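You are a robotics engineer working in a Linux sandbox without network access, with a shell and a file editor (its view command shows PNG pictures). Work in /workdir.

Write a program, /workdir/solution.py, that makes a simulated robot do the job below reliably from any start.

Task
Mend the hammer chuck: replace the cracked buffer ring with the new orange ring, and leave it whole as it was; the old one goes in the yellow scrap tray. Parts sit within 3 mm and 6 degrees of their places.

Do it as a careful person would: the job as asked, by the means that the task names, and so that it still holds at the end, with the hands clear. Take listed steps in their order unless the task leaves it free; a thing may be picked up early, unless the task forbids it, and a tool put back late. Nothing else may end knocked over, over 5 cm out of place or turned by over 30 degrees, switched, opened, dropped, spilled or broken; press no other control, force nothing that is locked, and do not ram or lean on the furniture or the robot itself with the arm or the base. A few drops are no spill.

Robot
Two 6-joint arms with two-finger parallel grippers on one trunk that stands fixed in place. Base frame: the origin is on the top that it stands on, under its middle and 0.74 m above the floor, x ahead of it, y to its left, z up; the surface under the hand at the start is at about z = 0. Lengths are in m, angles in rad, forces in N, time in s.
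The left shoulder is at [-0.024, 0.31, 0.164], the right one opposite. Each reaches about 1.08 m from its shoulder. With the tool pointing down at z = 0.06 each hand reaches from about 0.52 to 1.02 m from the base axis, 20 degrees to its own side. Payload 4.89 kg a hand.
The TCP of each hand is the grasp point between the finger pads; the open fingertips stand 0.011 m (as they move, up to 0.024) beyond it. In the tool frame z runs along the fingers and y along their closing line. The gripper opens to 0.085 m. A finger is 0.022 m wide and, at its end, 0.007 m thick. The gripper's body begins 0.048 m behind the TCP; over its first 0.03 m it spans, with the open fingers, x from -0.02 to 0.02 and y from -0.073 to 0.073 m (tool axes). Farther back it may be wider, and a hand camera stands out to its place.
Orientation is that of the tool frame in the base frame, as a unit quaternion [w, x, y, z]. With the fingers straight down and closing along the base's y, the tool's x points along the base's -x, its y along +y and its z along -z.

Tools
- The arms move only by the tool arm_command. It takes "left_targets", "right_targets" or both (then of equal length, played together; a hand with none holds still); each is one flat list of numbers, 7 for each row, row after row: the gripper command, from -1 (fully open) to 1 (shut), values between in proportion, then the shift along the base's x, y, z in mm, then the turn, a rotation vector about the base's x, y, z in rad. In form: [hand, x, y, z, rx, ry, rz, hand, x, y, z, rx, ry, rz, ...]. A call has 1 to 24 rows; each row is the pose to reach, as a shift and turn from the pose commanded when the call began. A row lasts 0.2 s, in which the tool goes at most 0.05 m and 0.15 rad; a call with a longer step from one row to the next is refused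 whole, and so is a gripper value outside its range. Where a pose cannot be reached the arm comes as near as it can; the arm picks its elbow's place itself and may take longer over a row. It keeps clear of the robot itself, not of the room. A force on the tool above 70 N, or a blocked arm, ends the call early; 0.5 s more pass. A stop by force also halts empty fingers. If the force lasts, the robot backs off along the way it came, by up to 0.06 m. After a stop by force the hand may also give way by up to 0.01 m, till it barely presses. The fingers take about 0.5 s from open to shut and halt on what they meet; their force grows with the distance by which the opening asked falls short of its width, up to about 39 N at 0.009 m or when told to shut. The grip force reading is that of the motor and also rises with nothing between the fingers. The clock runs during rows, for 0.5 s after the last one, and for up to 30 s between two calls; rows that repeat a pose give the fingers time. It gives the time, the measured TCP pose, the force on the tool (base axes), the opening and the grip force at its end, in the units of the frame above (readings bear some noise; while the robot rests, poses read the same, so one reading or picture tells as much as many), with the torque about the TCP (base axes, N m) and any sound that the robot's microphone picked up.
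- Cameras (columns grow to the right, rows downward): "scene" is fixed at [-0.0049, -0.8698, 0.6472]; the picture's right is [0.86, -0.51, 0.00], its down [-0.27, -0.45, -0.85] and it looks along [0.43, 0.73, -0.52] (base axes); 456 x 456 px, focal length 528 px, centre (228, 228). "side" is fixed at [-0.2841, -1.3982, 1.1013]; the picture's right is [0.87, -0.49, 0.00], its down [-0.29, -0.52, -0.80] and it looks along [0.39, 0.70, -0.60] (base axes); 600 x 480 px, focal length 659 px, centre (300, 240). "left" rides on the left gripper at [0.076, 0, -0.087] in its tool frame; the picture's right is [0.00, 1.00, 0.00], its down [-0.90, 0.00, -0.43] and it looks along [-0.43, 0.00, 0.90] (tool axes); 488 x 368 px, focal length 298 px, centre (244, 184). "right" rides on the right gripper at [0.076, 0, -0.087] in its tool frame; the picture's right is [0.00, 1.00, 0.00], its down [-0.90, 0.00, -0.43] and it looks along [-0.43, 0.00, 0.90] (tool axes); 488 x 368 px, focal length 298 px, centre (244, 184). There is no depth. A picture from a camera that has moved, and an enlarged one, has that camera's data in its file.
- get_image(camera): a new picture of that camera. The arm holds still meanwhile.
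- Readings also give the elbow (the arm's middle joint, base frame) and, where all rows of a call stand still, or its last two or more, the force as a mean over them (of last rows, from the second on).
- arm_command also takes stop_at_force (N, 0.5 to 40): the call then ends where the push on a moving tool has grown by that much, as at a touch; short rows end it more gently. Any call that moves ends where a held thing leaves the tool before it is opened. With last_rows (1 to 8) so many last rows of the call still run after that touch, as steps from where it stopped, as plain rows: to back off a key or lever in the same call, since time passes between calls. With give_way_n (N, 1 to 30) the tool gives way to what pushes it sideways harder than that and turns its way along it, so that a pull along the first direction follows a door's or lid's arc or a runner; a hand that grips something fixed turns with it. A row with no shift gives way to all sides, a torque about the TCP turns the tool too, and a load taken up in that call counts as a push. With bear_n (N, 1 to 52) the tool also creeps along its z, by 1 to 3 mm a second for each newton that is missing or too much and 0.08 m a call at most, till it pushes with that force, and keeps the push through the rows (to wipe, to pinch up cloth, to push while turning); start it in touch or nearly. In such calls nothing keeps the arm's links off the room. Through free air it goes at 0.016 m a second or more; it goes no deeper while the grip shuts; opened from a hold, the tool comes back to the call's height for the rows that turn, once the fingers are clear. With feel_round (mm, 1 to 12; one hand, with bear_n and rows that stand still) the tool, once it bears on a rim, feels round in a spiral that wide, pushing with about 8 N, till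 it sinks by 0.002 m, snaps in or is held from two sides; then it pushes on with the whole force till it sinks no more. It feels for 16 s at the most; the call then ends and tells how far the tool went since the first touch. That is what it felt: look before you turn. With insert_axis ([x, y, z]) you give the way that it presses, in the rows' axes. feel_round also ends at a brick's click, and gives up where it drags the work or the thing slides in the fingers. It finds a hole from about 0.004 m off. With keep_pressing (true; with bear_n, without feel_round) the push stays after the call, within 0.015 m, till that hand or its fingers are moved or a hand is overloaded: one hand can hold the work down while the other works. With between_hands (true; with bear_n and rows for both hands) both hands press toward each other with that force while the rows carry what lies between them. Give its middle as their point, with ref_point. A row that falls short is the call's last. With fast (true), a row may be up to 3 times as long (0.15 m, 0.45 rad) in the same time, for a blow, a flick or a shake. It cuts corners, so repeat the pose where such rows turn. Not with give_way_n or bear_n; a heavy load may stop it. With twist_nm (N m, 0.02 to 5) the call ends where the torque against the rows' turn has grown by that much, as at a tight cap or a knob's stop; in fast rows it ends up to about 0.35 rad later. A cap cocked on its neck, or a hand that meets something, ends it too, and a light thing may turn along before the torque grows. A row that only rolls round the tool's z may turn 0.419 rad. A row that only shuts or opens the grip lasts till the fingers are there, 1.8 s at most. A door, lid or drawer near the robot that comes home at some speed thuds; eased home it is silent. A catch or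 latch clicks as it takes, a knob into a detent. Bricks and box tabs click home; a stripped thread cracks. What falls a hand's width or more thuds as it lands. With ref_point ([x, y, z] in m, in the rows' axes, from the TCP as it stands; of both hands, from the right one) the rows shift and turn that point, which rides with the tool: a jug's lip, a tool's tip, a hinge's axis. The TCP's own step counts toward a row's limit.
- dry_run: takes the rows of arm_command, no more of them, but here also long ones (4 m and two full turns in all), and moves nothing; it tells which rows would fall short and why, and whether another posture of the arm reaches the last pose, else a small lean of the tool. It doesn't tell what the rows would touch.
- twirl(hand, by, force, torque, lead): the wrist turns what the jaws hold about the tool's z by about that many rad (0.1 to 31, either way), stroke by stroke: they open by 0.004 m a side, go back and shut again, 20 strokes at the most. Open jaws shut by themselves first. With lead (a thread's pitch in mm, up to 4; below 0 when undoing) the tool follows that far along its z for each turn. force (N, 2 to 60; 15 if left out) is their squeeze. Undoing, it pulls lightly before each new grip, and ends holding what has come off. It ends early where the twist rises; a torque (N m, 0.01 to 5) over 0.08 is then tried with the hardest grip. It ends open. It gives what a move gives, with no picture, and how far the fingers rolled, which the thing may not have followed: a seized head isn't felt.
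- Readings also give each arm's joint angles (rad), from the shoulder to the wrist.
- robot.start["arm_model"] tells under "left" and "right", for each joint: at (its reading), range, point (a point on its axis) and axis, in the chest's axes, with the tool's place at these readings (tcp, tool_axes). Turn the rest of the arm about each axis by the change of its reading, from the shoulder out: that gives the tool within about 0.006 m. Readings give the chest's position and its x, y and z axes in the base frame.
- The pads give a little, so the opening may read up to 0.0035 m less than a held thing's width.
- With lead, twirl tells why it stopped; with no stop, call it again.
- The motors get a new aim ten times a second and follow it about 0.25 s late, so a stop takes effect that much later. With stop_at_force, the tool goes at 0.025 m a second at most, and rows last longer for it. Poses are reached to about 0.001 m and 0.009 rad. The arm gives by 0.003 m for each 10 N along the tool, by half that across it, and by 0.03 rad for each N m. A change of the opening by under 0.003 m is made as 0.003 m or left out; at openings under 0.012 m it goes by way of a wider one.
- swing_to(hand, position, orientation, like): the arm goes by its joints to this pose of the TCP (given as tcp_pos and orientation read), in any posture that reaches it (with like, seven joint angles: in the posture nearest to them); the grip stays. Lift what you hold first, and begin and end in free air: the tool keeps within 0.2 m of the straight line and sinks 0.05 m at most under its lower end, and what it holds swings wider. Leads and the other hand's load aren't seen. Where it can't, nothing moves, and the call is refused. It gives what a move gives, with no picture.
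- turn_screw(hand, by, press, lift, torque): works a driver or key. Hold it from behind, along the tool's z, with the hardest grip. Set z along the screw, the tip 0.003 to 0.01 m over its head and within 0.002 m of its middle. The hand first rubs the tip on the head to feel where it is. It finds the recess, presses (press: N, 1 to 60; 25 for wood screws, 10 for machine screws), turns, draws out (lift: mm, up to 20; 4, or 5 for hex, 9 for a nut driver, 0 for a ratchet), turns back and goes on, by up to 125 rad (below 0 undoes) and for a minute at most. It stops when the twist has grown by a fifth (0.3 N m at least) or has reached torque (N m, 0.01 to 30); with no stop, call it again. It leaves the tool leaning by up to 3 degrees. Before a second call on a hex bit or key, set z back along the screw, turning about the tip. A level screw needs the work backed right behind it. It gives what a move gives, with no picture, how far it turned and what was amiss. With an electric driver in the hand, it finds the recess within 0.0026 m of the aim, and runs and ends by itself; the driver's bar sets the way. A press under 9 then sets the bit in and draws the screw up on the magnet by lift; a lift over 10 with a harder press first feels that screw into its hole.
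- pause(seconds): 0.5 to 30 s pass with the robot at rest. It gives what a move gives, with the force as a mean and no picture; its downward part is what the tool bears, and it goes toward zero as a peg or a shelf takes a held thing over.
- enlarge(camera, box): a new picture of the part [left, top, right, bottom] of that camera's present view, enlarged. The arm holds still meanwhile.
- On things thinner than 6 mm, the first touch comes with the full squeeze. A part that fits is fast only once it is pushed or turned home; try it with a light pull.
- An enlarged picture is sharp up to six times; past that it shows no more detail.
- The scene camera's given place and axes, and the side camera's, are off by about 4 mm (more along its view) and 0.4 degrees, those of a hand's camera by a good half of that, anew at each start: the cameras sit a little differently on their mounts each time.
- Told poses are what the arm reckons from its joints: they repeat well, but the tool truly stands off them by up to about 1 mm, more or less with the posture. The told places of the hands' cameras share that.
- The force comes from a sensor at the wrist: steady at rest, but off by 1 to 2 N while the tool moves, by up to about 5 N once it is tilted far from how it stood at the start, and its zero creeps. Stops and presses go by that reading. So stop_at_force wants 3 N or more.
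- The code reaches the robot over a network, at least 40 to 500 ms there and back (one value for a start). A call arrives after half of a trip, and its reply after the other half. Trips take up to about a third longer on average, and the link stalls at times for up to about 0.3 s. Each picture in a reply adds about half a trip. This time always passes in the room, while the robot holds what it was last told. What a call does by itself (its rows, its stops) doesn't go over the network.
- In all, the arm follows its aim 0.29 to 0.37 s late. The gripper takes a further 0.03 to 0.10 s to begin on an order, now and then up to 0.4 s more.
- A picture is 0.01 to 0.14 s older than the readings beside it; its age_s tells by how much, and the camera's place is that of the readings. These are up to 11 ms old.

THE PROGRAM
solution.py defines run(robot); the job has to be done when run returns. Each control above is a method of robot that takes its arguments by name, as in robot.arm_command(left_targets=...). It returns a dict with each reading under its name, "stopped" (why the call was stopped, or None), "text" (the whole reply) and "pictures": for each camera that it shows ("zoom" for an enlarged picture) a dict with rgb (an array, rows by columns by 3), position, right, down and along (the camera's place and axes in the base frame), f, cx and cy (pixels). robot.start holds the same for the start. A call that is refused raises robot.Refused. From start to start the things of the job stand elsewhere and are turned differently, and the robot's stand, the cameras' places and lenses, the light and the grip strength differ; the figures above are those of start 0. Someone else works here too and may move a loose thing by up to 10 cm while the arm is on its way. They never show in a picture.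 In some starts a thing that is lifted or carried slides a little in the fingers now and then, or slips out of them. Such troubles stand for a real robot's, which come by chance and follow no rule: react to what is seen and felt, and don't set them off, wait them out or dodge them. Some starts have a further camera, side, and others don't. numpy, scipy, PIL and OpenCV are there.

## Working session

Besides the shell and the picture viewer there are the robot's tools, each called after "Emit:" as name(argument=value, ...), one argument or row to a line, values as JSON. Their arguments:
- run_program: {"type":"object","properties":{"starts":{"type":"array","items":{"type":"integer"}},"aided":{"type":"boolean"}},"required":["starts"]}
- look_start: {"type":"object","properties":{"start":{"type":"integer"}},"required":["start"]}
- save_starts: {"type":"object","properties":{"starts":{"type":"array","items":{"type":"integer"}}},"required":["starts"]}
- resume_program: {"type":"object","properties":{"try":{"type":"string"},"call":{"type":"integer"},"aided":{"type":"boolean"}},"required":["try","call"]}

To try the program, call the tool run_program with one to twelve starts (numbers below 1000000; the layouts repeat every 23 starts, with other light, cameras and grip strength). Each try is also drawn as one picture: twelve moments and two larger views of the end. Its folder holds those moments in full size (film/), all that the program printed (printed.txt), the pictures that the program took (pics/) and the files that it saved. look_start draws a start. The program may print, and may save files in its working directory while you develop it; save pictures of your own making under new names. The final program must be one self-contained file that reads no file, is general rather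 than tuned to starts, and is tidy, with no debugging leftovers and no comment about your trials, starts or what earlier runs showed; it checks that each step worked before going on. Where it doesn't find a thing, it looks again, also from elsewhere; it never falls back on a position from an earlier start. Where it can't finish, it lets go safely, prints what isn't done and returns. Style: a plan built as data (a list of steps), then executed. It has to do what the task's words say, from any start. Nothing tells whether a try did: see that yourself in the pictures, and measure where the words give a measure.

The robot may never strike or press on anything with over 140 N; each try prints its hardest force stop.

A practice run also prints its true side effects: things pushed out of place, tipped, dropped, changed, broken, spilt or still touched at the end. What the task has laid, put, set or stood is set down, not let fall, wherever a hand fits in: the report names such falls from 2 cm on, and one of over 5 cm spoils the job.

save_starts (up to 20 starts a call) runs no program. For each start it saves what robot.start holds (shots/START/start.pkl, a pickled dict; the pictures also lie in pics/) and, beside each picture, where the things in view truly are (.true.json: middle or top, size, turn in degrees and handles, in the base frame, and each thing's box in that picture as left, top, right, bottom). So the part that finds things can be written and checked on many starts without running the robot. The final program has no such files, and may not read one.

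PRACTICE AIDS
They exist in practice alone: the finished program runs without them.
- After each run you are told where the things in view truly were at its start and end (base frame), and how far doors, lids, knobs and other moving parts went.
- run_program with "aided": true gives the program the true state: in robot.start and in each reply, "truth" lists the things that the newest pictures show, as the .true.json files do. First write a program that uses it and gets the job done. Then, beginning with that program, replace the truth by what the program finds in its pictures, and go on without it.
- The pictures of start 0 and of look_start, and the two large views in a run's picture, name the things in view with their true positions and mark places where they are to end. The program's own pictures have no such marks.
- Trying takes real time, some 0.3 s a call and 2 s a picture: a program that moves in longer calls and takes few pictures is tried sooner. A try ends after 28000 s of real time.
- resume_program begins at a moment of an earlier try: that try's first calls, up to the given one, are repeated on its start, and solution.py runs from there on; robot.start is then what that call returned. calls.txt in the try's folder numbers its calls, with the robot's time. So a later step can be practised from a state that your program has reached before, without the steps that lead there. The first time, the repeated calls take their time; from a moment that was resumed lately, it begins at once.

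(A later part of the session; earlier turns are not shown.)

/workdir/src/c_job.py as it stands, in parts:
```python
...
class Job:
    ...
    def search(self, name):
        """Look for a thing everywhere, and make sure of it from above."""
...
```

Emit:
run_program(
  starts=[45,40,32,27],
  aided=true,
)

```text
start 45: the program ran to its end; ended at 952 s after 562 calls; force stops 0; side effects: none; picture: runs/038_start45/film.png
truly, at the start (base frame, m): hammer nose barrel middle [0.425, -0.115, 0.064], turned -108.0 degrees; orange ring middle [0.265, -0.407, 0.007], turned 33.0 degrees; grey grip sleeve middle [0.425, -0.115, 0.083], turned -108.0 degrees; black dust cap middle [0.425, -0.115, 0.12], turned -108.0 degrees; scrap tray top [0.428, -0.333, 0.004], turned 147.0 degrees; short bronze ring gear middle [0.416, -0.6, 0.007], turned -90.0 degrees; yellow scrap tray middle [0.428, -0.333, 0.015], turned 147.0 degrees; tall black ring gear middle [0.326, -0.6, 0.01], turned -90.0 degrees; gearbox end cover middle [0.503, -0.6, 0.008], turned -90.0 degrees; gearbox housing middle [0.336, -0.72, 0.038], turned -90.0 degrees; hammer chuck leaflet middle [0.629, -0.247, 0.133], turned -87.0 degrees; large ball bearing middle [0.426, -0.73, 0.005], turned -90.0 degrees; upper drill shell middle [0.392, 0.118, 0.012], turned -90.0 degrees; drill battery middle [0.259, 0.165, 0.024], turned -90.0 degrees
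truly, at the end (base frame, m): hammer nose barrel middle [0.425, -0.115, 0.064], turned -108.0 degrees; grey grip sleeve middle [0.426, -0.115, 0.083], turned -114.0 degrees; black dust cap middle [0.484, -0.28, 0.012], turned 162.0 degrees; cracked buffer ring middle [0.43, -0.331, 0.011], turned 65.0 degrees; scrap tray top [0.428, -0.333, 0.004], turned 147.0 degrees; hammer chuck leaflet middle [0.65, -0.241, 0.133], turned -91.0 degrees; yellow scrap tray middle [0.428, -0.333, 0.015], turned 147.0 degrees; green control board middle [0.491, 0.275, 0.016], turned -90.0 degrees; grey terminal block middle [0.491, 0.215, 0.015], turned -90.0 degrees; lower drill shell middle [0.337, 0.316, 0.018], turned -90.0 degrees; cordless drill leaflet middle [0.637, 0.345, 0.133], turned -90.0 degrees; blue capacitor middle [0.491, 0.33, 0.015], turned -90.0 degrees; upper drill shell middle [0.392, 0.118, 0.012], turned -90.0 degrees; drill battery middle [0.259, 0.165, 0.024], turned -90.0 degrees; drill motor middle [0.494, 0.41, 0.018], turned -90.0 degrees
grip sleeve: it slipped out of the fingers
stop ring: dropped by the harness
cracked ring: it slipped out of the fingers
cracked ring: it slipped out of the fingers
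cracked ring: dropped by the harness
stop ring: it slipped out of the fingers
grip sleeve: it slipped out of the fingers
dust cap: dropped by the harness
dust cap: the fingers met something on the way down
dust cap: neither hand can get to it
dust cap: the fingers met something on the way down
dust cap: neither hand can get to it
dust cap: the fingers met something on the way down
dust cap: neither hand can get to it
dust cap: the fingers met something on the way down
dust cap: neither hand can get to it
dust cap: the fingers met something on the way down
dust cap: neither hand can get to it
dust cap: the fingers met something on the way down
dust cap: neither hand can get to it
dust cap: the fingers met something on the way down
Stopped: the dust cap could not be brought to the spindle. Not done: dust cap to the spindle
calls 562 clock 951.7 cpu 122

start 40: the program ran to its end; ended at 557 s after 285 calls; force stops 0; side effects: none; picture: runs/038_start40/film.png
truly, at the start (base frame, m): hammer nose barrel middle [0.407, -0.355, 0.064], turned -123.0 degrees; orange ring middle [0.295, -0.233, 0.007], turned -47.0 degrees; grey grip sleeve middle [0.407, -0.355, 0.083], turned -123.0 degrees; black dust cap middle [0.407, -0.355, 0.12], turned -123.0 degrees; scrap tray top [0.255, -0.417, 0.004], turned 163.0 degrees; hammer chuck leaflet middle [0.628, -0.141, 0.133], turned -91.0 degrees; upper drill shell middle [0.392, 0.118, 0.012], turned -90.0 degrees; gearbox end cover middle [0.503, -0.6, 0.008], turned -90.0 degrees; short bronze ring gear middle [0.416, -0.6, 0.007], turned -90.0 degrees; drill battery middle [0.259, 0.165, 0.024], turned -90.0 degrees; tall black ring gear middle [0.326, -0.6, 0.01], turned -90.0 degrees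; large ball bearing middle [0.426, -0.73, 0.005], turned -90.0 degrees; gearbox housing middle [0.336, -0.72, 0.038], turned -90.0 degrees; grey terminal block middle [0.491, 0.215, 0.015], turned -90.0 degrees; mixer gearbox leaflet middle [0.648, -0.845, 0.133], turned -90.0 degrees; yellow scrap tray middle [0.255, -0.417, 0.015], turned 163.0 degrees
truly, at the end (base frame, m): hammer nose barrel middle [0.407, -0.355, 0.064], turned -123.0 degrees; orange ring middle [0.295, -0.233, 0.007], turned -47.0 degrees; grey grip sleeve middle [0.407, -0.355, 0.083], turned -123.0 degrees; black dust cap middle [0.45, -0.25, 0.012], turned 14.0 degrees; scrap tray top [0.255, -0.417, 0.004], turned 163.0 degrees; hammer chuck leaflet middle [0.628, -0.141, 0.133], turned -91.0 degrees; yellow scrap tray middle [0.255, -0.417, 0.015], turned 163.0 degrees
dust cap: dropped by the harness
dust cap: the dust cap is not where it was
dust cap: dropped by the harness
dust cap: stopped in row 10 (left hand): the arm was blocked (forearm on something outside); the commanded pose is now the measured one
dust cap: stopped in row 11 (left hand): the arm was blocked (forearm on something outside); the commanded pose is now the measured one
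dust cap: stopped in row 10 (left hand): the arm was blocked (forearm on something outside); the commanded pose is now the measured one
dust cap: stopped in row 11 (left hand): the arm was blocked (forearm on something outside); the commanded pose is now the measured one
dust cap: stopped in row 10 (left hand): the arm was blocked (forearm on something outside); the commanded pose is now the measured one
dust cap: stopped in row 10 (left hand): the arm was blocked (forearm on something outside); the commanded pose is now the measured one
dust cap: stopped in row 10 (left hand): the arm was blocked (forearm on something outside); the commanded pose is now the measured one
dust cap: stopped in row 9 (left hand): the arm was blocked (forearm on something outside); the commanded pose is now the measured one
dust cap: stopped in row 10 (left hand): the arm was blocked (forearm on something outside); the commanded pose is now the measured one
dust cap: stopped in row 10 (left hand): the arm was blocked (forearm on something outside); the commanded pose is now the measured one
dust cap: stopped in row 10 (left hand): the arm was blocked (forearm on something outside); the commanded pose is now the measured one
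Stopped: the dust cap could not be brought to the bench. Not done: dust cap to the bench, grip sleeve to the bench, stop ring to the bench, cracked ring to the tray, orange ring to the spindle, stop ring to the spindle, grip sleeve to the spindle, dust cap to the spindle
calls 285 clock 557.1 cpu 207

start 32: the program ran to its end; ended at 2209 s after 1446 calls; force stops 0; side effects: th old buffer on the floor; th old buffer was dropped, not set down; picture: runs/038_start32/film.png
truly, at the start (base frame, m): hammer nose barrel middle [0.402, -0.203, 0.064], turned -131.0 degrees; orange ring middle [0.278, -0.335, 0.007], turned -141.0 degrees; grey grip sleeve middle [0.402, -0.203, 0.083], turned -131.0 degrees; black dust cap middle [0.402, -0.203, 0.12], turned -131.0 degrees; scrap tray top [0.471, -0.37, 0.004], turned -90.0 degrees; gearbox end cover middle [0.503, -0.6, 0.008], turned -90.0 degrees; short bronze ring gear middle [0.416, -0.6, 0.007], turned -90.0 degrees; yellow scrap tray middle [0.471, -0.37, 0.015], turned -90.0 degrees; tall black ring gear middle [0.326, -0.6, 0.01], turned -90.0 degrees; upper drill shell middle [0.392, 0.118, 0.012], turned -90.0 degrees; large ball bearing middle [0.426, -0.73, 0.005], turned -90.0 degrees; hammer chuck leaflet middle [0.644, -0.255, 0.133], turned -90.0 degrees; gearbox housing middle [0.336, -0.72, 0.038], turned -90.0 degrees; drill battery middle [0.259, 0.165, 0.024], turned -90.0 degrees; mixer gearbox leaflet middle [0.648, -0.845, 0.133], turned -90.0 degrees; grey terminal block middle [0.491, 0.215, 0.015], turned -90.0 degrees
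truly, at the end (base frame, m): hammer nose barrel middle [0.402, -0.203, 0.064], turned -131.0 degrees; orange ring middle [0.278, -0.335, 0.007], turned -141.0 degrees; bronze stop ring middle [0.276, -0.23, 0.005], turned -140.0 degrees; grey grip sleeve middle [0.48, -0.023, 0.025], turned -132.0 degrees; black dust cap middle [0.316, -0.109, 0.012], turned -70.0 degrees; scrap tray top [0.471, -0.37, 0.004], turned -90.0 degrees; yellow scrap tray middle [0.471, -0.37, 0.015], turned -90.0 degrees; green control board middle [0.491, 0.275, 0.016], turned -90.0 degrees; grey terminal block middle [0.491, 0.215, 0.015], turned -90.0 degrees; lower drill shell middle [0.337, 0.316, 0.018], turned -90.0 degrees; cordless drill leaflet middle [0.637, 0.345, 0.133], turned -90.0 degrees; blue capacitor middle [0.491, 0.33, 0.015], turned -90.0 degrees; upper drill shell middle [0.392, 0.118, 0.012], turned -90.0 degrees; hammer chuck leaflet middle [0.644, -0.255, 0.133], turned -90.0 degrees; drill battery middle [0.259, 0.165, 0.024], turned -90.0 degrees; tall black ring gear middle [0.327, -0.594, 0.01], turned -90.0 degrees
dust cap: dropped by the harness
dust cap: dropped by the harness
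stop ring: it slipped out of the fingers
cracked ring: it slipped out of the fingers
cracked ring: stopped in row 4 (right hand): the arm was blocked (hand on something outside); the commanded pose is now the measured one
cracked ring: the cracked ring is nowhere to be seen
cracked ring: the cracked ring is nowhere to be seen
cracked ring: the cracked ring is nowhere to be seen
cracked ring: the cracked ring is nowhere to be seen
cracked ring: the cracked ring is nowhere to be seen
cracked ring: the cracked ring is nowhere to be seen
cracked ring: the cracked ring is nowhere to be seen
cracked ring: the cracked ring is nowhere to be seen
cracked ring: the cracked ring is nowhere to be seen
cracked ring: the cracked ring is nowhere to be seen
cracked ring: the cracked ring is nowhere to be seen
cracked ring: the cracked ring is nowhere to be seen
Stopped: the cracked ring could not be brought to the tray. Not done: cracked ring to the tray, orange ring to the spindle, stop ring to the spindle, grip sleeve to the spindle, dust cap to the spindle
calls 1446 clock 2207.2 cpu 539

start 27: the program ran to its end; ended at 3472 s after 970 calls; force stops 0; side effects: none; picture: runs/038_start27/film.png
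truly, at the start (base frame, m): hammer nose barrel middle [0.291, -0.41, 0.064], turned -87.0 degrees; orange ring middle [0.293, -0.28, 0.007], turned -45.0 degrees; grey grip sleeve middle [0.291, -0.41, 0.083], turned -87.0 degrees; black dust cap middle [0.291, -0.41, 0.12], turned -87.0 degrees; scrap tray top [0.421, -0.47, 0.004], turned -90.0 degrees; upper drill shell middle [0.342, 0.018, 0.012], turned -90.0 degrees; grey terminal block middle [0.441, 0.115, 0.015], turned -90.0 degrees; tall black ring gear middle [0.276, -0.7, 0.01], turned -90.0 degrees; gearbox housing middle [0.286, -0.82, 0.038], turned -90.0 degrees; green control board middle [0.441, 0.175, 0.016], turned -90.0 degrees; cordless drill leaflet middle [0.587, 0.245, 0.133], turned -90.0 degrees; short bronze ring gear middle [0.366, -0.7, 0.007], turned -90.0 degrees; blue capacitor middle [0.441, 0.23, 0.015], turned -90.0 degrees; large ball bearing middle [0.376, -0.83, 0.005], turned -90.0 degrees; hammer chuck leaflet middle [0.586, -0.348, 0.133], turned -88.0 degrees; drill battery middle [0.209, 0.065, 0.024], turned -90.0 degrees
truly, at the end (base frame, m): hammer nose barrel middle [0.293, -0.411, 0.064], turned -86.0 degrees; grey grip sleeve middle [0.292, -0.411, 0.083], turned -78.0 degrees; black dust cap middle [0.295, -0.285, 0.022], turned 115.0 degrees; cracked buffer ring middle [0.42, -0.474, 0.011], turned 98.0 degrees; scrap tray top [0.421, -0.47, 0.004], turned -90.0 degrees; tall black ring gear middle [0.276, -0.7, 0.01], turned -90.0 degrees; gearbox housing middle [0.286, -0.82, 0.038], turned -90.0 degrees; short bronze ring gear middle [0.366, -0.7, 0.007], turned -90.0 degrees; yellow scrap tray middle [0.421, -0.47, 0.015], turned -90.0 degrees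; hammer chuck leaflet middle [0.586, -0.348, 0.133], turned -88.0 degrees; large ball bearing middle [0.376, -0.83, 0.005], turned -90.0 degrees; gearbox end cover middle [0.453, -0.7, 0.008], turned -90.0 degrees
dust cap: neither hand can get to it
stop ring: dropped by the harness
cracked ring: it slipped out of the fingers
cracked ring: dropped by the harness
orange ring: it is not seen between the fingers
grip sleeve: it sits badly in the fingers
grip sleeve: dropped by the harness
grip sleeve: it sits badly in the fingers
grip sleeve: dropped by the harness
dust cap: it slipped out of the fingers
dust cap: dropped by the harness
dust cap: the dust cap is not where it was
dust cap: the dust cap is not where it was
dust cap: the dust cap is not where it was
dust cap: it sits badly in the fingers
dust cap: the dust cap is nowhere to be seen
dust cap: the dust cap is nowhere to be seen
dust cap: the dust cap is nowhere to be seen
dust cap: the dust cap is nowhere to be seen
dust cap: the dust cap is nowhere to be seen
dust cap: the dust cap is nowhere to be seen
dust cap: neither hand can get to it
dust cap: neither hand can get to it
Stopped: the dust cap could not be brought to the spindle. Not done: dust cap to the spindle
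calls 970 clock 3440.3 cpu 2569
```

```bash
cd /workdir && cat > slips.py <<'E'
import re,glob,sys
for d in sorted(sum([glob.glob('runs/%s_*'%r) for r in sys.argv[1:]],[])):
    try: L=open(d+'/log.txt').read().split('\n')
    except: continue
    last=None
    for i,l in enumerate(L):
        if 'TROUBLE it slipped' in l and 'TROUBLE' not in L[i-1]:
            cmd=[x for x in L[:i] if re.match(r'   #\d+ t',x)]
            nxt=[x for x in L[i:] if x.startswith('spot')][0]
            m=re.search(r"\['(.*?)'\] (\w+) \((.*?)\) az(\S+)(?: ERR\((.*?)\) tilt(\d+))?",nxt)
            true=[round(float(a)-float(b)) for a,b in zip(m[3].split(),m[5].split())] if m[5] else None
            c=re.match(r'   #(\d+) t(\d+) (\w) (\(.*?\))',cmd[-1]); p=re.match(r'   #(\d+) t(\d+) (\w) (\(.*?\)).*(w\S+ gf\S+)',cmd[-2])
            print(d[5:],m[1],l.split()[0],'#'+c[1],'from',p[4],p[5],'at',c[4],'->',true,'tilt',m[6])
E
python3 slips.py 026 032 033 034 036 038
```

```text
026_start7 stop ring set_aside #111 from (260.7 -55.1 189.7) w46.9 gf33.5 at (260.6 -55.4 116.0) -> [259, -56, 5] tilt 0
026_start8 dust cap set_aside #65 from (375.5 -218.8 73.4) w43.5 gf21.5 at (375.9 -218.7 56.0) -> [375, -221, 12] tilt 0
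026_start8 stop ring slide_on #260 from (419.8 -459.4 190.0) w46.4 gf22.0 at (438.0 -370.9 190.0) -> [438, -411, 5] tilt 0
026_start8 stop ring pick #279 from (438.3 -410.2 22.0) w46.7 gf21.7 at (438.1 -409.9 91.0) -> [439, -410, 5] tilt 0
032_start11 stop ring pick #102 from (298.7 -195.1 98.7) w46.9 gf23.3 at (298.2 -195.8 123.4) -> [333, 5, 81] tilt 0
032_start11 stop ring set_aside #161 from (160.1 -12.2 190.2) w29.7 gf23.3 at (312.5 6.3 191.1) -> [333, 5, 81] tilt 0
033_start2 stop ring pick #109 from (417.2 -154.8 99.1) w46.7 gf35.2 at (416.7 -155.0 156.6) -> [417, -155, 81] tilt 0
034_start11 stop ring set_aside #42 from (297.6 -195.7 190.0) w46.9 gf23.5 at (373.9 -148.9 189.7) -> [447, -149, 5] tilt 0
038_start27 cracked ring pick #150 from (292.6 -412.5 82.4) w47.5 gf9.5 at (293.3 -412.3 158.4) -> [340, -317, 7] tilt 0
038_start27 dust cap slide_on #389 from (199.0 -320.3 189.8) w41.8 gf4.0 at (234.2 -337.5 189.4) -> [214, -328, 12] tilt 0
038_start32 stop ring pick #329 from (400.7 -203.0 99.4) w46.8 gf24.8 at (400.5 -202.7 167.6) -> [402, -202, 81] tilt 0
038_start32 cracked ring pick #365 from (402.1 -203.3 82.0) w47.5 gf7.6 at (401.6 -203.0 156.0) -> [370, -31, 7] tilt 0
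038_start45 grip sleeve pick #84 from (426.2 -115.9 93.2) w57.7 gf29.5 at (425.9 -116.0 186.7) -> [425, -115, 83] tilt 0
038_start45 cracked ring pick #142 from (425.5 -116.1 82.0) w47.9 gf8.0 at (425.2 -116.3 151.0) -> [426, -115, 69] tilt 0
038_start45 cracked ring pick #157 from (425.5 -115.9 81.7) w47.9 gf8.3 at (425.3 -116.2 162.6) -> [359, -215, 7] tilt 0
038_start45 stop ring pick #285 from (397.6 26.3 23.1) w46.5 gf30.2 at (397.6 26.8 135.6) -> [410, 27, 5] tilt 0
038_start45 grip sleeve pick #337 from (304.8 -59.8 34.9) w58.1 gf29.6 at (305.2 -59.3 95.1) -> [305, -60, 25] tilt 0
```

```bash
cd /workdir && for x in 27:150 32:365 45:142 45:157; do s=${x%:*}; n=${x#*:}; echo == $s; grep -A26 "^   #$n t" runs/038_start$s/log.txt | grep -vE "^fit|get_image|enlarge|take_over|^choose|^confirm" | cut -c1-135 | head -9; done
```

```text
== 27
   #150 t222 l (293.3 -412.3 158.4) F [0.7, 0.5, -0.3] w45.4 gf1.3 {'stop_at_force': 8} stopped in row 16 (left hand): the held thing l
pick ['cracked ring'] TROUBLE it slipped out of the fingers
   #151 t224 l (293.2 -412.6 190.0) F [0.3, 0.2, -0.2] w45.4 gf1.6   
   #152 t226 l (293.2 -412.7 190.4) F [0.1, 0.1, 0.5] w27.7 gf37.9   
look_in_hand [] cracked ring hold (1.3 0.5 25.9) lean -2.4 w27.7 ERR(-0.7 1.1 -0.5) tilt1 0.7s
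   #156 t229 l (342.9 -317.1 190.1) F [0.0, -0.1, -0.3] w27.7 gf38.3   
DROP cracked ring (342.9 -317.1 190.1) 0.0
   #157 t231 l (325.3 -352.8 190.6) F [0.5, 0.6, 1.2] w85.3 gf0.1   ['heard: thud']
set_aside [] TROUBLE dropped by the harness
== 32
   #365 t916 r (401.6 -203.0 156.0) F [0.1, -0.4, 0.1] w44.9 gf1.4 {'stop_at_force': 8} stopped in row 15 (right hand): the held thing 
pick ['cracked ring'] TROUBLE it slipped out of the fingers
   #366 t918 r (401.6 -203.3 190.1) F [0.3, -0.1, -0.4] w44.9 gf1.0   
   #367 t920 r (401.7 -203.3 189.7) F [0.2, -0.6, -0.3] w30.4 gf22.6   
look_in_hand [] cracked ring hold (0.1 0.1 32.3) lean 4.4 w30.4 ERR(0.3 -1.5 -1.4) tilt5 0.7s
   #371 t924 r (324.5 -3.1 190.1) F [-0.3, -0.5, -0.2] w30.4 gf22.9   
   #373 t926 r (367.5 -29.3 189.8) F [-0.6, -0.1, 0.4] w30.4 gf22.3   
   #374 t932 r (367.9 -28.4 82.6) F [0.4, -0.6, 0.6] w30.4 gf22.5 {'stop_at_force': 8}  
   #375 t936 r (368.6 -28.2 33.5) F [0.2, -0.3, -0.1] w30.4 gf22.3 {'stop_at_force': 4} stopped in row 20 (right hand): the force on th
== 45
   #142 t226 l (425.2 -116.3 151.0) F [-1.0, -0.4, 3.0] w45.8 gf4.5 {'stop_at_force': 8} stopped in row 15 (left hand): the held thing 
pick ['cracked ring'] TROUBLE it slipped out of the fingers
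   #143 t230 l (425.1 -116.0 187.0) F [0.3, 0.1, -0.7] w44.4 gf0.2 {'stop_at_force': 8}  
   #144 t231 l (424.9 -115.8 190.2) F [0.0, 0.0, -0.4] w44.4 gf0.0   
   #145 t232 l (424.7 -115.8 190.0) F [-0.1, 0.0, -0.6] w0.0 gf23.6   
   #146 t234 l (424.7 -115.8 190.0) F [0.0, 0.0, -0.7] w59.8 gf0.0   
spot_on_spindle ['cracked ring'] True (425.6 -115.8 69.0) az1.00 ERR(-0.4 -0.8 0.0) tilt0 2 0.2s
   #149 t237 l (424.7 -115.7 190.0) F [-0.3, -0.1, -0.8] w63.3 gf0.1   
   #151 t239 l (426.0 -116.2 189.6) F [0.2, -0.3, -0.5] w63.3 gf0.0   
== 45
   #157 t252 l (425.3 -116.2 162.6) F [-0.1, 0.2, -0.4] w44.8 gf1.0 {'stop_at_force': 8} stopped in row 16 (left hand): the held thing 
pick ['cracked ring'] TROUBLE it slipped out of the fingers
   #158 t254 l (425.2 -116.0 190.0) F [0.3, -0.7, -1.0] w44.8 gf2.1   
   #159 t256 l (425.2 -116.0 189.6) F [0.1, -0.7, -0.6] w30.1 gf26.5   
look_in_hand [] cracked ring hold (-0.5 -0.6 29.0) lean -0.3 w30.1 ERR(0.4 -1.0 1.4) tilt0 0.7s
   #163 t259 l (372.1 -167.5 190.5) F [0.4, 0.0, -0.5] w30.1 gf26.3   
   #165 t262 l (359.8 -215.1 189.8) F [0.1, 0.2, -0.3] w30.1 gf26.2   
   #166 t267 l (359.4 -215.8 78.7) F [-0.5, -0.4, 0.1] w30.1 gf26.6 {'stop_at_force': 8}  
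   #167 t272 l (359.2 -215.3 27.6) F [0.2, -0.2, 0.6] w30.1 gf26.6 {'stop_at_force': 4} stopped in row 21 (left hand): the force on the
```

```bash
cd /workdir && echo == 32; grep -A60 "^   #375 t" runs/038_start32/log.txt | grep -vE "^fit|get_image|enlarge|take_over|^confirm" | cut -c1-150 | head -16; echo == 40; n=$(grep -n "blocked" runs/038_start40/log.txt | head -1 | cut -d: -f1); sed -n "$((n-40)),$((n+3))p" runs/038_start40/log.txt | grep -vE "^fit|get_image|enlarge|take_over|^confirm" | cut -c1-150 | tail -9; echo == 45;  n=$(grep -n "fingers met" runs/038_start45/log.txt | head -1 | cut -d: -f1); sed -n "$((n-60)),$((n+3))p" runs/038_start45/log.txt | grep -vE "^fit|get_image|enlarge|take_over|^confirm" | cut -c1-150 | tail -9; echo == 27; grep -E "^DROP dust|^spot.*dust cap|^choose.*dust cap|look_in.*dust" runs/038_start27/log.txt | sed -n '12,40p' | cut -c1-130
```

```text
== 32
   #375 t936 r (368.6 -28.2 33.5) F [0.2, -0.3, -0.1] w30.4 gf22.3 {'stop_at_force': 4} stopped in row 20 (right hand): the force on the tool changed 
   #376 t938 r (368.6 -28.2 33.5) F [0.3, 0.0, -0.3] w60.7 gf0.0   
   #377 t942 r (367.8 -28.7 190.3) F [0.0, -0.6, -0.6] w60.7 gf0.1   
   #378 t943 r (369.1 -28.0 190.1) F [-0.1, -0.2, -0.1] w60.7 gf0.0   
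set_aside [] (None, 'right') 0.2s
spot ['cracked ring'] True (369.3 -32.1 7.0) az1.00 ERR(-0.7 -1.1 0.0) tilt0 1 0.2s
   #381 t946 r (369.1 -28.1 190.1) F [-0.4, -0.5, -0.2] w60.7 gf0.0   
choose ['cracked ring'] (369.3 -32.1 22.5) yaw 2.09 tilt (0.0 -0.0 0.0) 0.1s
   #383 t948 r (369.4 -32.5 189.9) F [-0.1, 0.3, 0.2] w60.7 gf0.0   
spot ['cracked ring'] True (369.7 -31.9 7.0) az1.00 ERR(-0.3 -0.9 0.0) tilt0 1 0.2s
   #386 t955 r (369.2 -31.8 72.6) F [-0.3, 0.2, 0.3] w60.7 gf0.0 {'stop_at_force': 7}  
spot ['cracked ring'] True (369.4 -31.4 7.0) az1.00 ERR(-0.6 -0.4 0.0) tilt0 1 0.2s
   #389 t957 r (369.7 -30.9 72.5) F [0.0, -0.3, 0.6] w60.7 gf0.1   
   #390 t961 r (369.6 -31.2 21.9) F [-0.2, -0.3, 0.1] w60.7 gf0.1 {'stop_at_force': 7}  
   #391 t963 r (369.5 -31.1 22.7) F [-0.6, -1.0, 1.0] w42.8 gf3.3   
   #392 t968 r (368.7 -31.6 189.9) F [0.2, -0.5, -0.6] w42.8 gf2.9   
== 40
   #135 t328 l (446.3 -237.8 190.2) F [-1.0, -0.6, -0.5] w58.8 gf0.1   
spot ['dust cap'] True (449.6 -251.3 12.0) az-1.00 ERR(-0.4 -1.3 0.0) tilt180 4 0.3s
   #138 t335 l (445.4 -236.9 71.0) F [-0.5, -0.9, 0.9] w58.8 gf0.0 {'stop_at_force': 7}  
spot ['dust cap'] True (450.9 -252.2 12.0) az-1.00 ERR(0.9 -2.2 0.0) tilt180 4 0.3s
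   #141 t336 l (447.6 -238.3 71.1) F [-0.8, -1.9, 0.8] w58.8 gf0.0   
   #142 t340 l (448.5 -239.2 67.2) F [-0.1, -1.7, 0.4] w58.8 gf0.1 {'stop_at_force': 7} stopped in row 10 (left hand): the arm was blocked (forearm on
pick ['dust cap'] TROUBLE stopped in row 10 (left hand): the arm was blocked (forearm on something outside); the commanded pose is now the measured on
   #143 t343 l (448.4 -239.4 190.3) F [0.4, -1.7, 0.3] w58.8 gf0.0   
   #144 t346 l (448.0 -239.0 189.8) F [-0.1, -0.2, -0.1] w58.8 gf0.1   
== 45
   #455 t776 r (492.0 -267.4 189.9) F [0.7, -0.6, -0.2] w58.1 gf0.2   
spot ['dust cap'] True (484.1 -279.7 12.0) az-1.00 ERR(0.1 0.3 0.0) tilt180 4 0.2s
   #458 t782 r (491.4 -267.5 71.1) F [0.2, -0.5, -0.6] w58.1 gf0.0 {'stop_at_force': 7}  
spot ['dust cap'] True (484.3 -279.8 12.0) az-1.00 ERR(0.3 0.2 0.0) tilt180 4 0.4s
   #461 t784 r (491.3 -267.8 70.9) F [0.1, -0.4, -0.5] w58.1 gf0.2   
   #462 t788 r (491.3 -267.4 39.5) F [-0.2, 0.0, -0.7] w58.1 gf0.1 {'stop_at_force': 7} stopped in row 13 (right hand): the force on the tool changed 
pick ['dust cap'] TROUBLE the fingers met something on the way down
   #463 t792 r (491.3 -267.2 190.2) F [0.1, -0.1, -1.1] w58.1 gf0.1   
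   #464 t795 r (491.2 -267.7 190.3) F [1.4, -0.5, -0.5] w58.1 gf0.0   
== 27
look_in_hand [] dust cap hold (-0.7 -0.8 26.2) lean 0.5 w41.8 ERR(-1.6 -0.5 0.4) tilt0 0.5s
look_in_hand [] dust cap hold (-0.7 -0.8 26.4) lean 0.5 w41.8 ERR(-1.7 -0.5 0.6) tilt0 0.5s
choose ['dust cap', 'barrel'] (293.2 -412.2 132.5) yaw 1.05 tilt (0.0 -0.0 0.0) 0.0s
spot ['dust cap'] False (235.2 -338.1 176.1) az1.00 ERR(21.2 -10.1 164.1) tilt0 4 1.2s
choose ['dust cap'] (214.5 -329.3 24.5) yaw -0.52 tilt (0.0 -0.0 0.0) 0.1s
spot ['dust cap'] True (214.3 -329.6 12.0) az1.00 ERR(0.3 -1.6 0.0) tilt0 4 0.2s
spot ['dust cap'] True (214.4 -329.1 12.0) az1.00 ERR(0.4 -1.1 0.0) tilt0 4 3.0s
look_in_hand [] dust cap hold (-0.7 -0.9 27.9) lean 0.7 w42.5 ERR(-1.3 -0.6 0.1) tilt0 0.6s
look_in_hand [] dust cap hold (-0.7 -0.9 27.9) lean 0.5 w42.5 ERR(-1.3 -0.6 0.1) tilt0 0.5s
choose ['dust cap', 'barrel'] (293.2 -412.2 132.5) yaw 0.56 tilt (0.0 -0.0 0.0) 0.0s
DROP dust cap (285.3 -365.5 190.3) 0.0
spot ['dust cap'] False (255.3 -339.8 174.1) az1.00 ERR(44.3 -13.8 152.1) tilt90 4 2.0s
spot_on_spindle ['dust cap'] False (255.3 -339.8 174.1) az1.00 ERR(44.3 -13.8 152.1) tilt90 4 0.5s
spot ['dust cap'] True (211.0 -327.3 22.0) az0.00 ERR(0.0 -1.3 -0.0) tilt90 4 3.0s
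choose ['dust cap'] (211.0 -327.3 38.5) yaw -3.13 tilt (0.0 -0.0 0.0) 0.0s
spot ['dust cap'] True (211.3 -326.5 22.0) az-0.01 ERR(0.3 -0.5 -0.0) tilt90 4 2.9s
choose ['dust cap'] (211.3 -326.5 38.5) yaw -3.14 tilt (0.0 -0.0 0.0) 0.0s
spot ['dust cap'] False (211.3 -326.5 22.0) az-0.01 ERR(0.3 -0.5 -0.0) tilt90 4 2.7s
spot ['dust cap'] True (211.2 -326.7 22.0) az-0.01 ERR(0.2 -0.7 -0.0) tilt90 4 2.9s
choose ['dust cap'] (211.2 -326.7 38.5) yaw -3.13 tilt (0.0 -0.0 0.0) 0.0s
spot ['dust cap'] False (211.2 -326.7 22.0) az-0.01 ERR(0.2 -0.7 -0.0) tilt90 4 3.7s
spot ['dust cap'] False (211.2 -326.7 22.0) az-0.01 ERR(0.2 -0.7 -0.0) tilt90 4 3.6s
spot_on_spindle ['dust cap'] False (211.2 -326.7 22.0) az-0.01 ERR(0.2 -0.7 -0.0) tilt90 4 0.6s
spot ['dust cap'] True (210.9 -327.1 22.0) az0.00 ERR(-0.1 -1.1 -0.0) tilt90 4 4.1s
choose ['dust cap'] (210.9 -327.1 38.5) yaw -3.13 tilt (0.0 -0.0 0.0) 0.0s
spot ['dust cap'] False (210.9 -327.1 22.0) az0.00 ERR(-0.1 -1.1 -0.0) tilt90 4 3.8s
spot ['dust cap'] True (211.1 -326.6 22.0) az-0.01 ERR(0.1 -0.6 -0.0) tilt90 4 3.9s
choose ['dust cap'] (211.1 -326.6 38.5) yaw -3.14 tilt (0.0 -0.0 0.0) 0.0s
spot ['dust cap'] False (211.1 -326.6 22.0) az-0.01 ERR(0.1 -0.6 -0.0) tilt90 4 3.9s
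```

View /workdir/runs/038_start40/film.png

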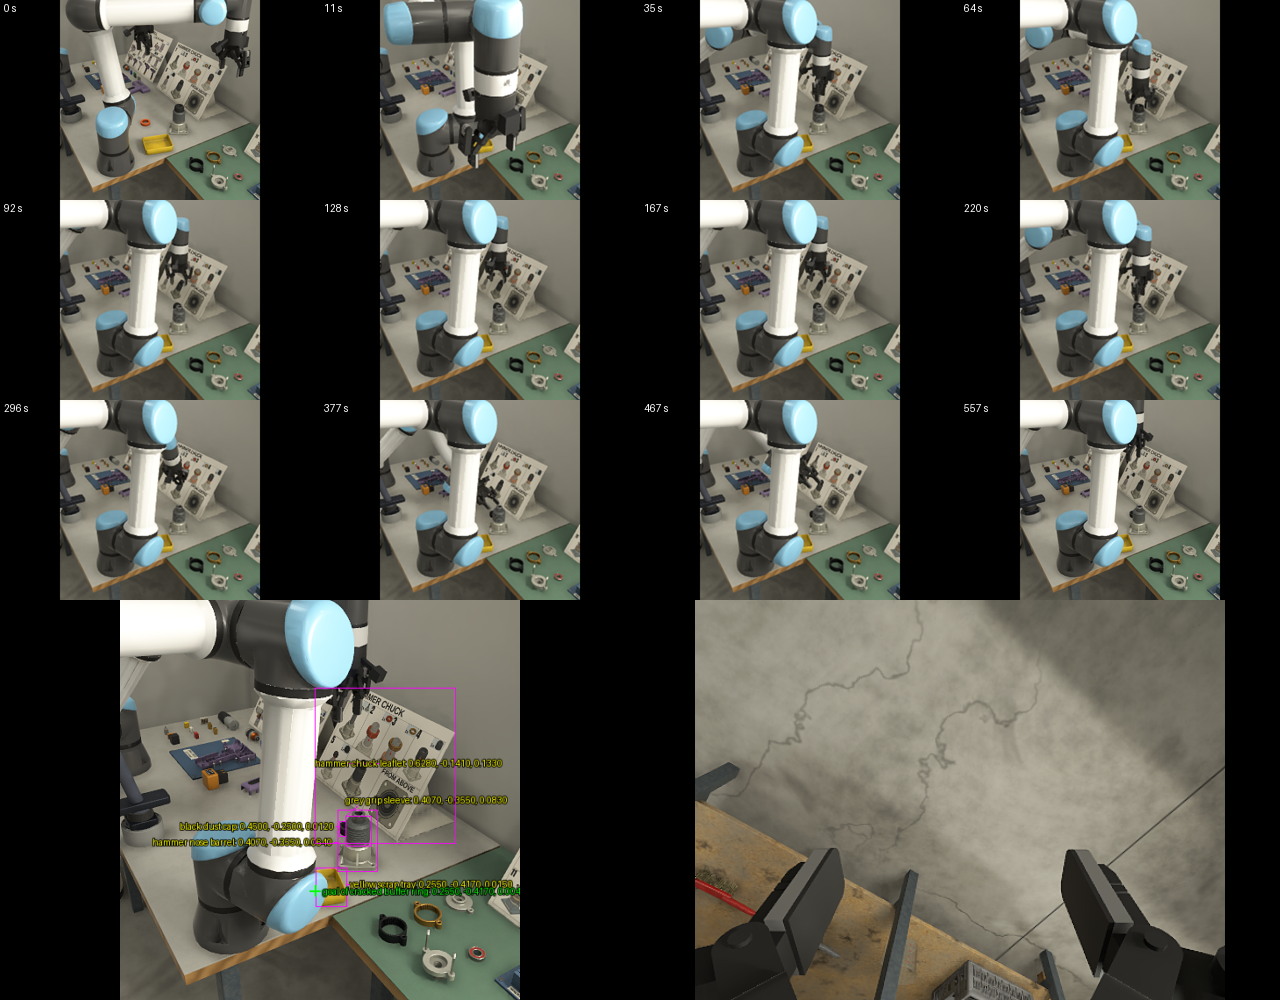

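```bash
cd /workdir && grep -A70 "^   #392 t" runs/038_start32/log.txt | grep -vE "^fit|get_image|enlarge|take_over|^confirm" | cut -c1-190 | head -22; grep -E "^bring|take_over" runs/038_start32/log.txt | head -20 | cut -c1-60 | tr '\n' ';'
```

```text
   #392 t968 r (368.7 -31.6 189.9) F [0.2, -0.5, -0.6] w42.8 gf2.9   
   #393 t969 r (370.2 -31.7 189.3) F [-0.2, -0.4, -1.1] w42.8 gf2.9   
   #394 t970 r (370.2 -30.5 190.1) F [0.0, -0.4, -0.1] w30.4 gf22.6   
look_in_hand [] cracked ring hold (1.0 0.1 23.5) lean -0.4 w30.4 ERR(0.1 0.6 -1.6) tilt1 0.7s
pick ['cracked ring'] (None, 'right') 1.4s
choose ['cracked ring', 'tray'] (470.7 -371.3 27.7) yaw 0.00 tilt (0.0 -0.0 0.0) 0.0s
   #398 t976 r (508.3 -269.2 189.7) F [0.0, 0.1, -0.3] w30.4 gf22.7   
   #399 t978 r (508.2 -268.9 189.5) F [1.4, 0.5, -1.0] w30.4 gf22.4   
DROP cracked ring (508.2 -268.9 189.5) 1.0
   #400 t981 r (508.0 -263.1 191.5) F [1.6, 0.4, -1.6] w85.2 gf0.0  stopped in row 4 (right hand): the arm was blocked (hand on something outside); the comman ['heard: thud, thud']
discard [] TROUBLE stopped in row 4 (right hand): the arm was blocked (hand on something outside); the commanded pose is now the measured one
   #401 t984 r (507.9 -263.0 191.5) F [-0.2, -0.2, -0.1] w85.2 gf0.2   ['heard: thud, thud']
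   #402 t986 r (507.8 -263.2 191.6) F [-0.2, -0.2, 0.5] w0.0 gf20.2   
   #403 t987 r (507.7 -263.2 191.5) F [-0.3, -0.3, 0.3] w60.0 gf0.0   
spot ['cracked ring'] False (507.0 -263.7 175.1) az1.00 ERR(293.0 601.3 908.1) tilt180 1 0.1s
   #406 t990 r (401.3 -202.9 189.7) F [0.1, -0.5, -0.6] w60.0 gf0.1   
spot_on_spindle ['cracked ring'] False (507.0 -263.7 175.1) az1.00 ERR(293.0 601.3 908.1) tilt180 1 0.2s
   #418 t1002 r (360.4 -120.0 330.6) F [0.1, -0.8, -0.1] w60.0 gf0.1   
   #423 t1006 r (360.2 -300.3 329.8) F [-0.2, 0.1, -0.1] w60.0 gf0.0   
   #429 t1011 r (359.9 -499.8 330.2) F [0.2, 0.3, 0.3] w60.0 gf0.1   
   #434 t1017 r (359.6 -99.7 329.8) F [-0.1, -0.9, -0.5] w60.0 gf0.0   
   #440 t1024 r (359.9 -399.6 330.1) F [0.1, 0.3, -0.2] w60.0 gf0.0   
take_over [] (None, 'left') 0.0s;take_over [] (None, 'left') 0.0s;take_over [] (None, 'left') 0.0s;take_over [] (None, 'right') 0.0s;take_over [] (None, 'right') 0.0s;take_over [] (None, 'right') 0.0s;take_over [] (None, 'right') 0.0s;take_over [] (None, 'right') 0.0s;take_over [] (None, 'left') 0.0s;take_over [] (None, 'right') 0.0s;take_over [] (None, 'right') 0.0s;take_over [] (None, 'right') 0.0s;take_over [] (None, 'right') 0.0s;take_over [] (None, 'right') 0.0s;bring ['dust cap', 'bench'] (None, 'right') 377.0s;take_over [] (None, 'right') 0.0s;bring ['grip sleeve', 'bench'] (None, 'right') 1.8s;take_over [] (None, 'right') 0.0s;take_over [] (None, 'right') 0.0s;bring ['stop ring', 'bench'] (None, 'right') 2.2s;
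```

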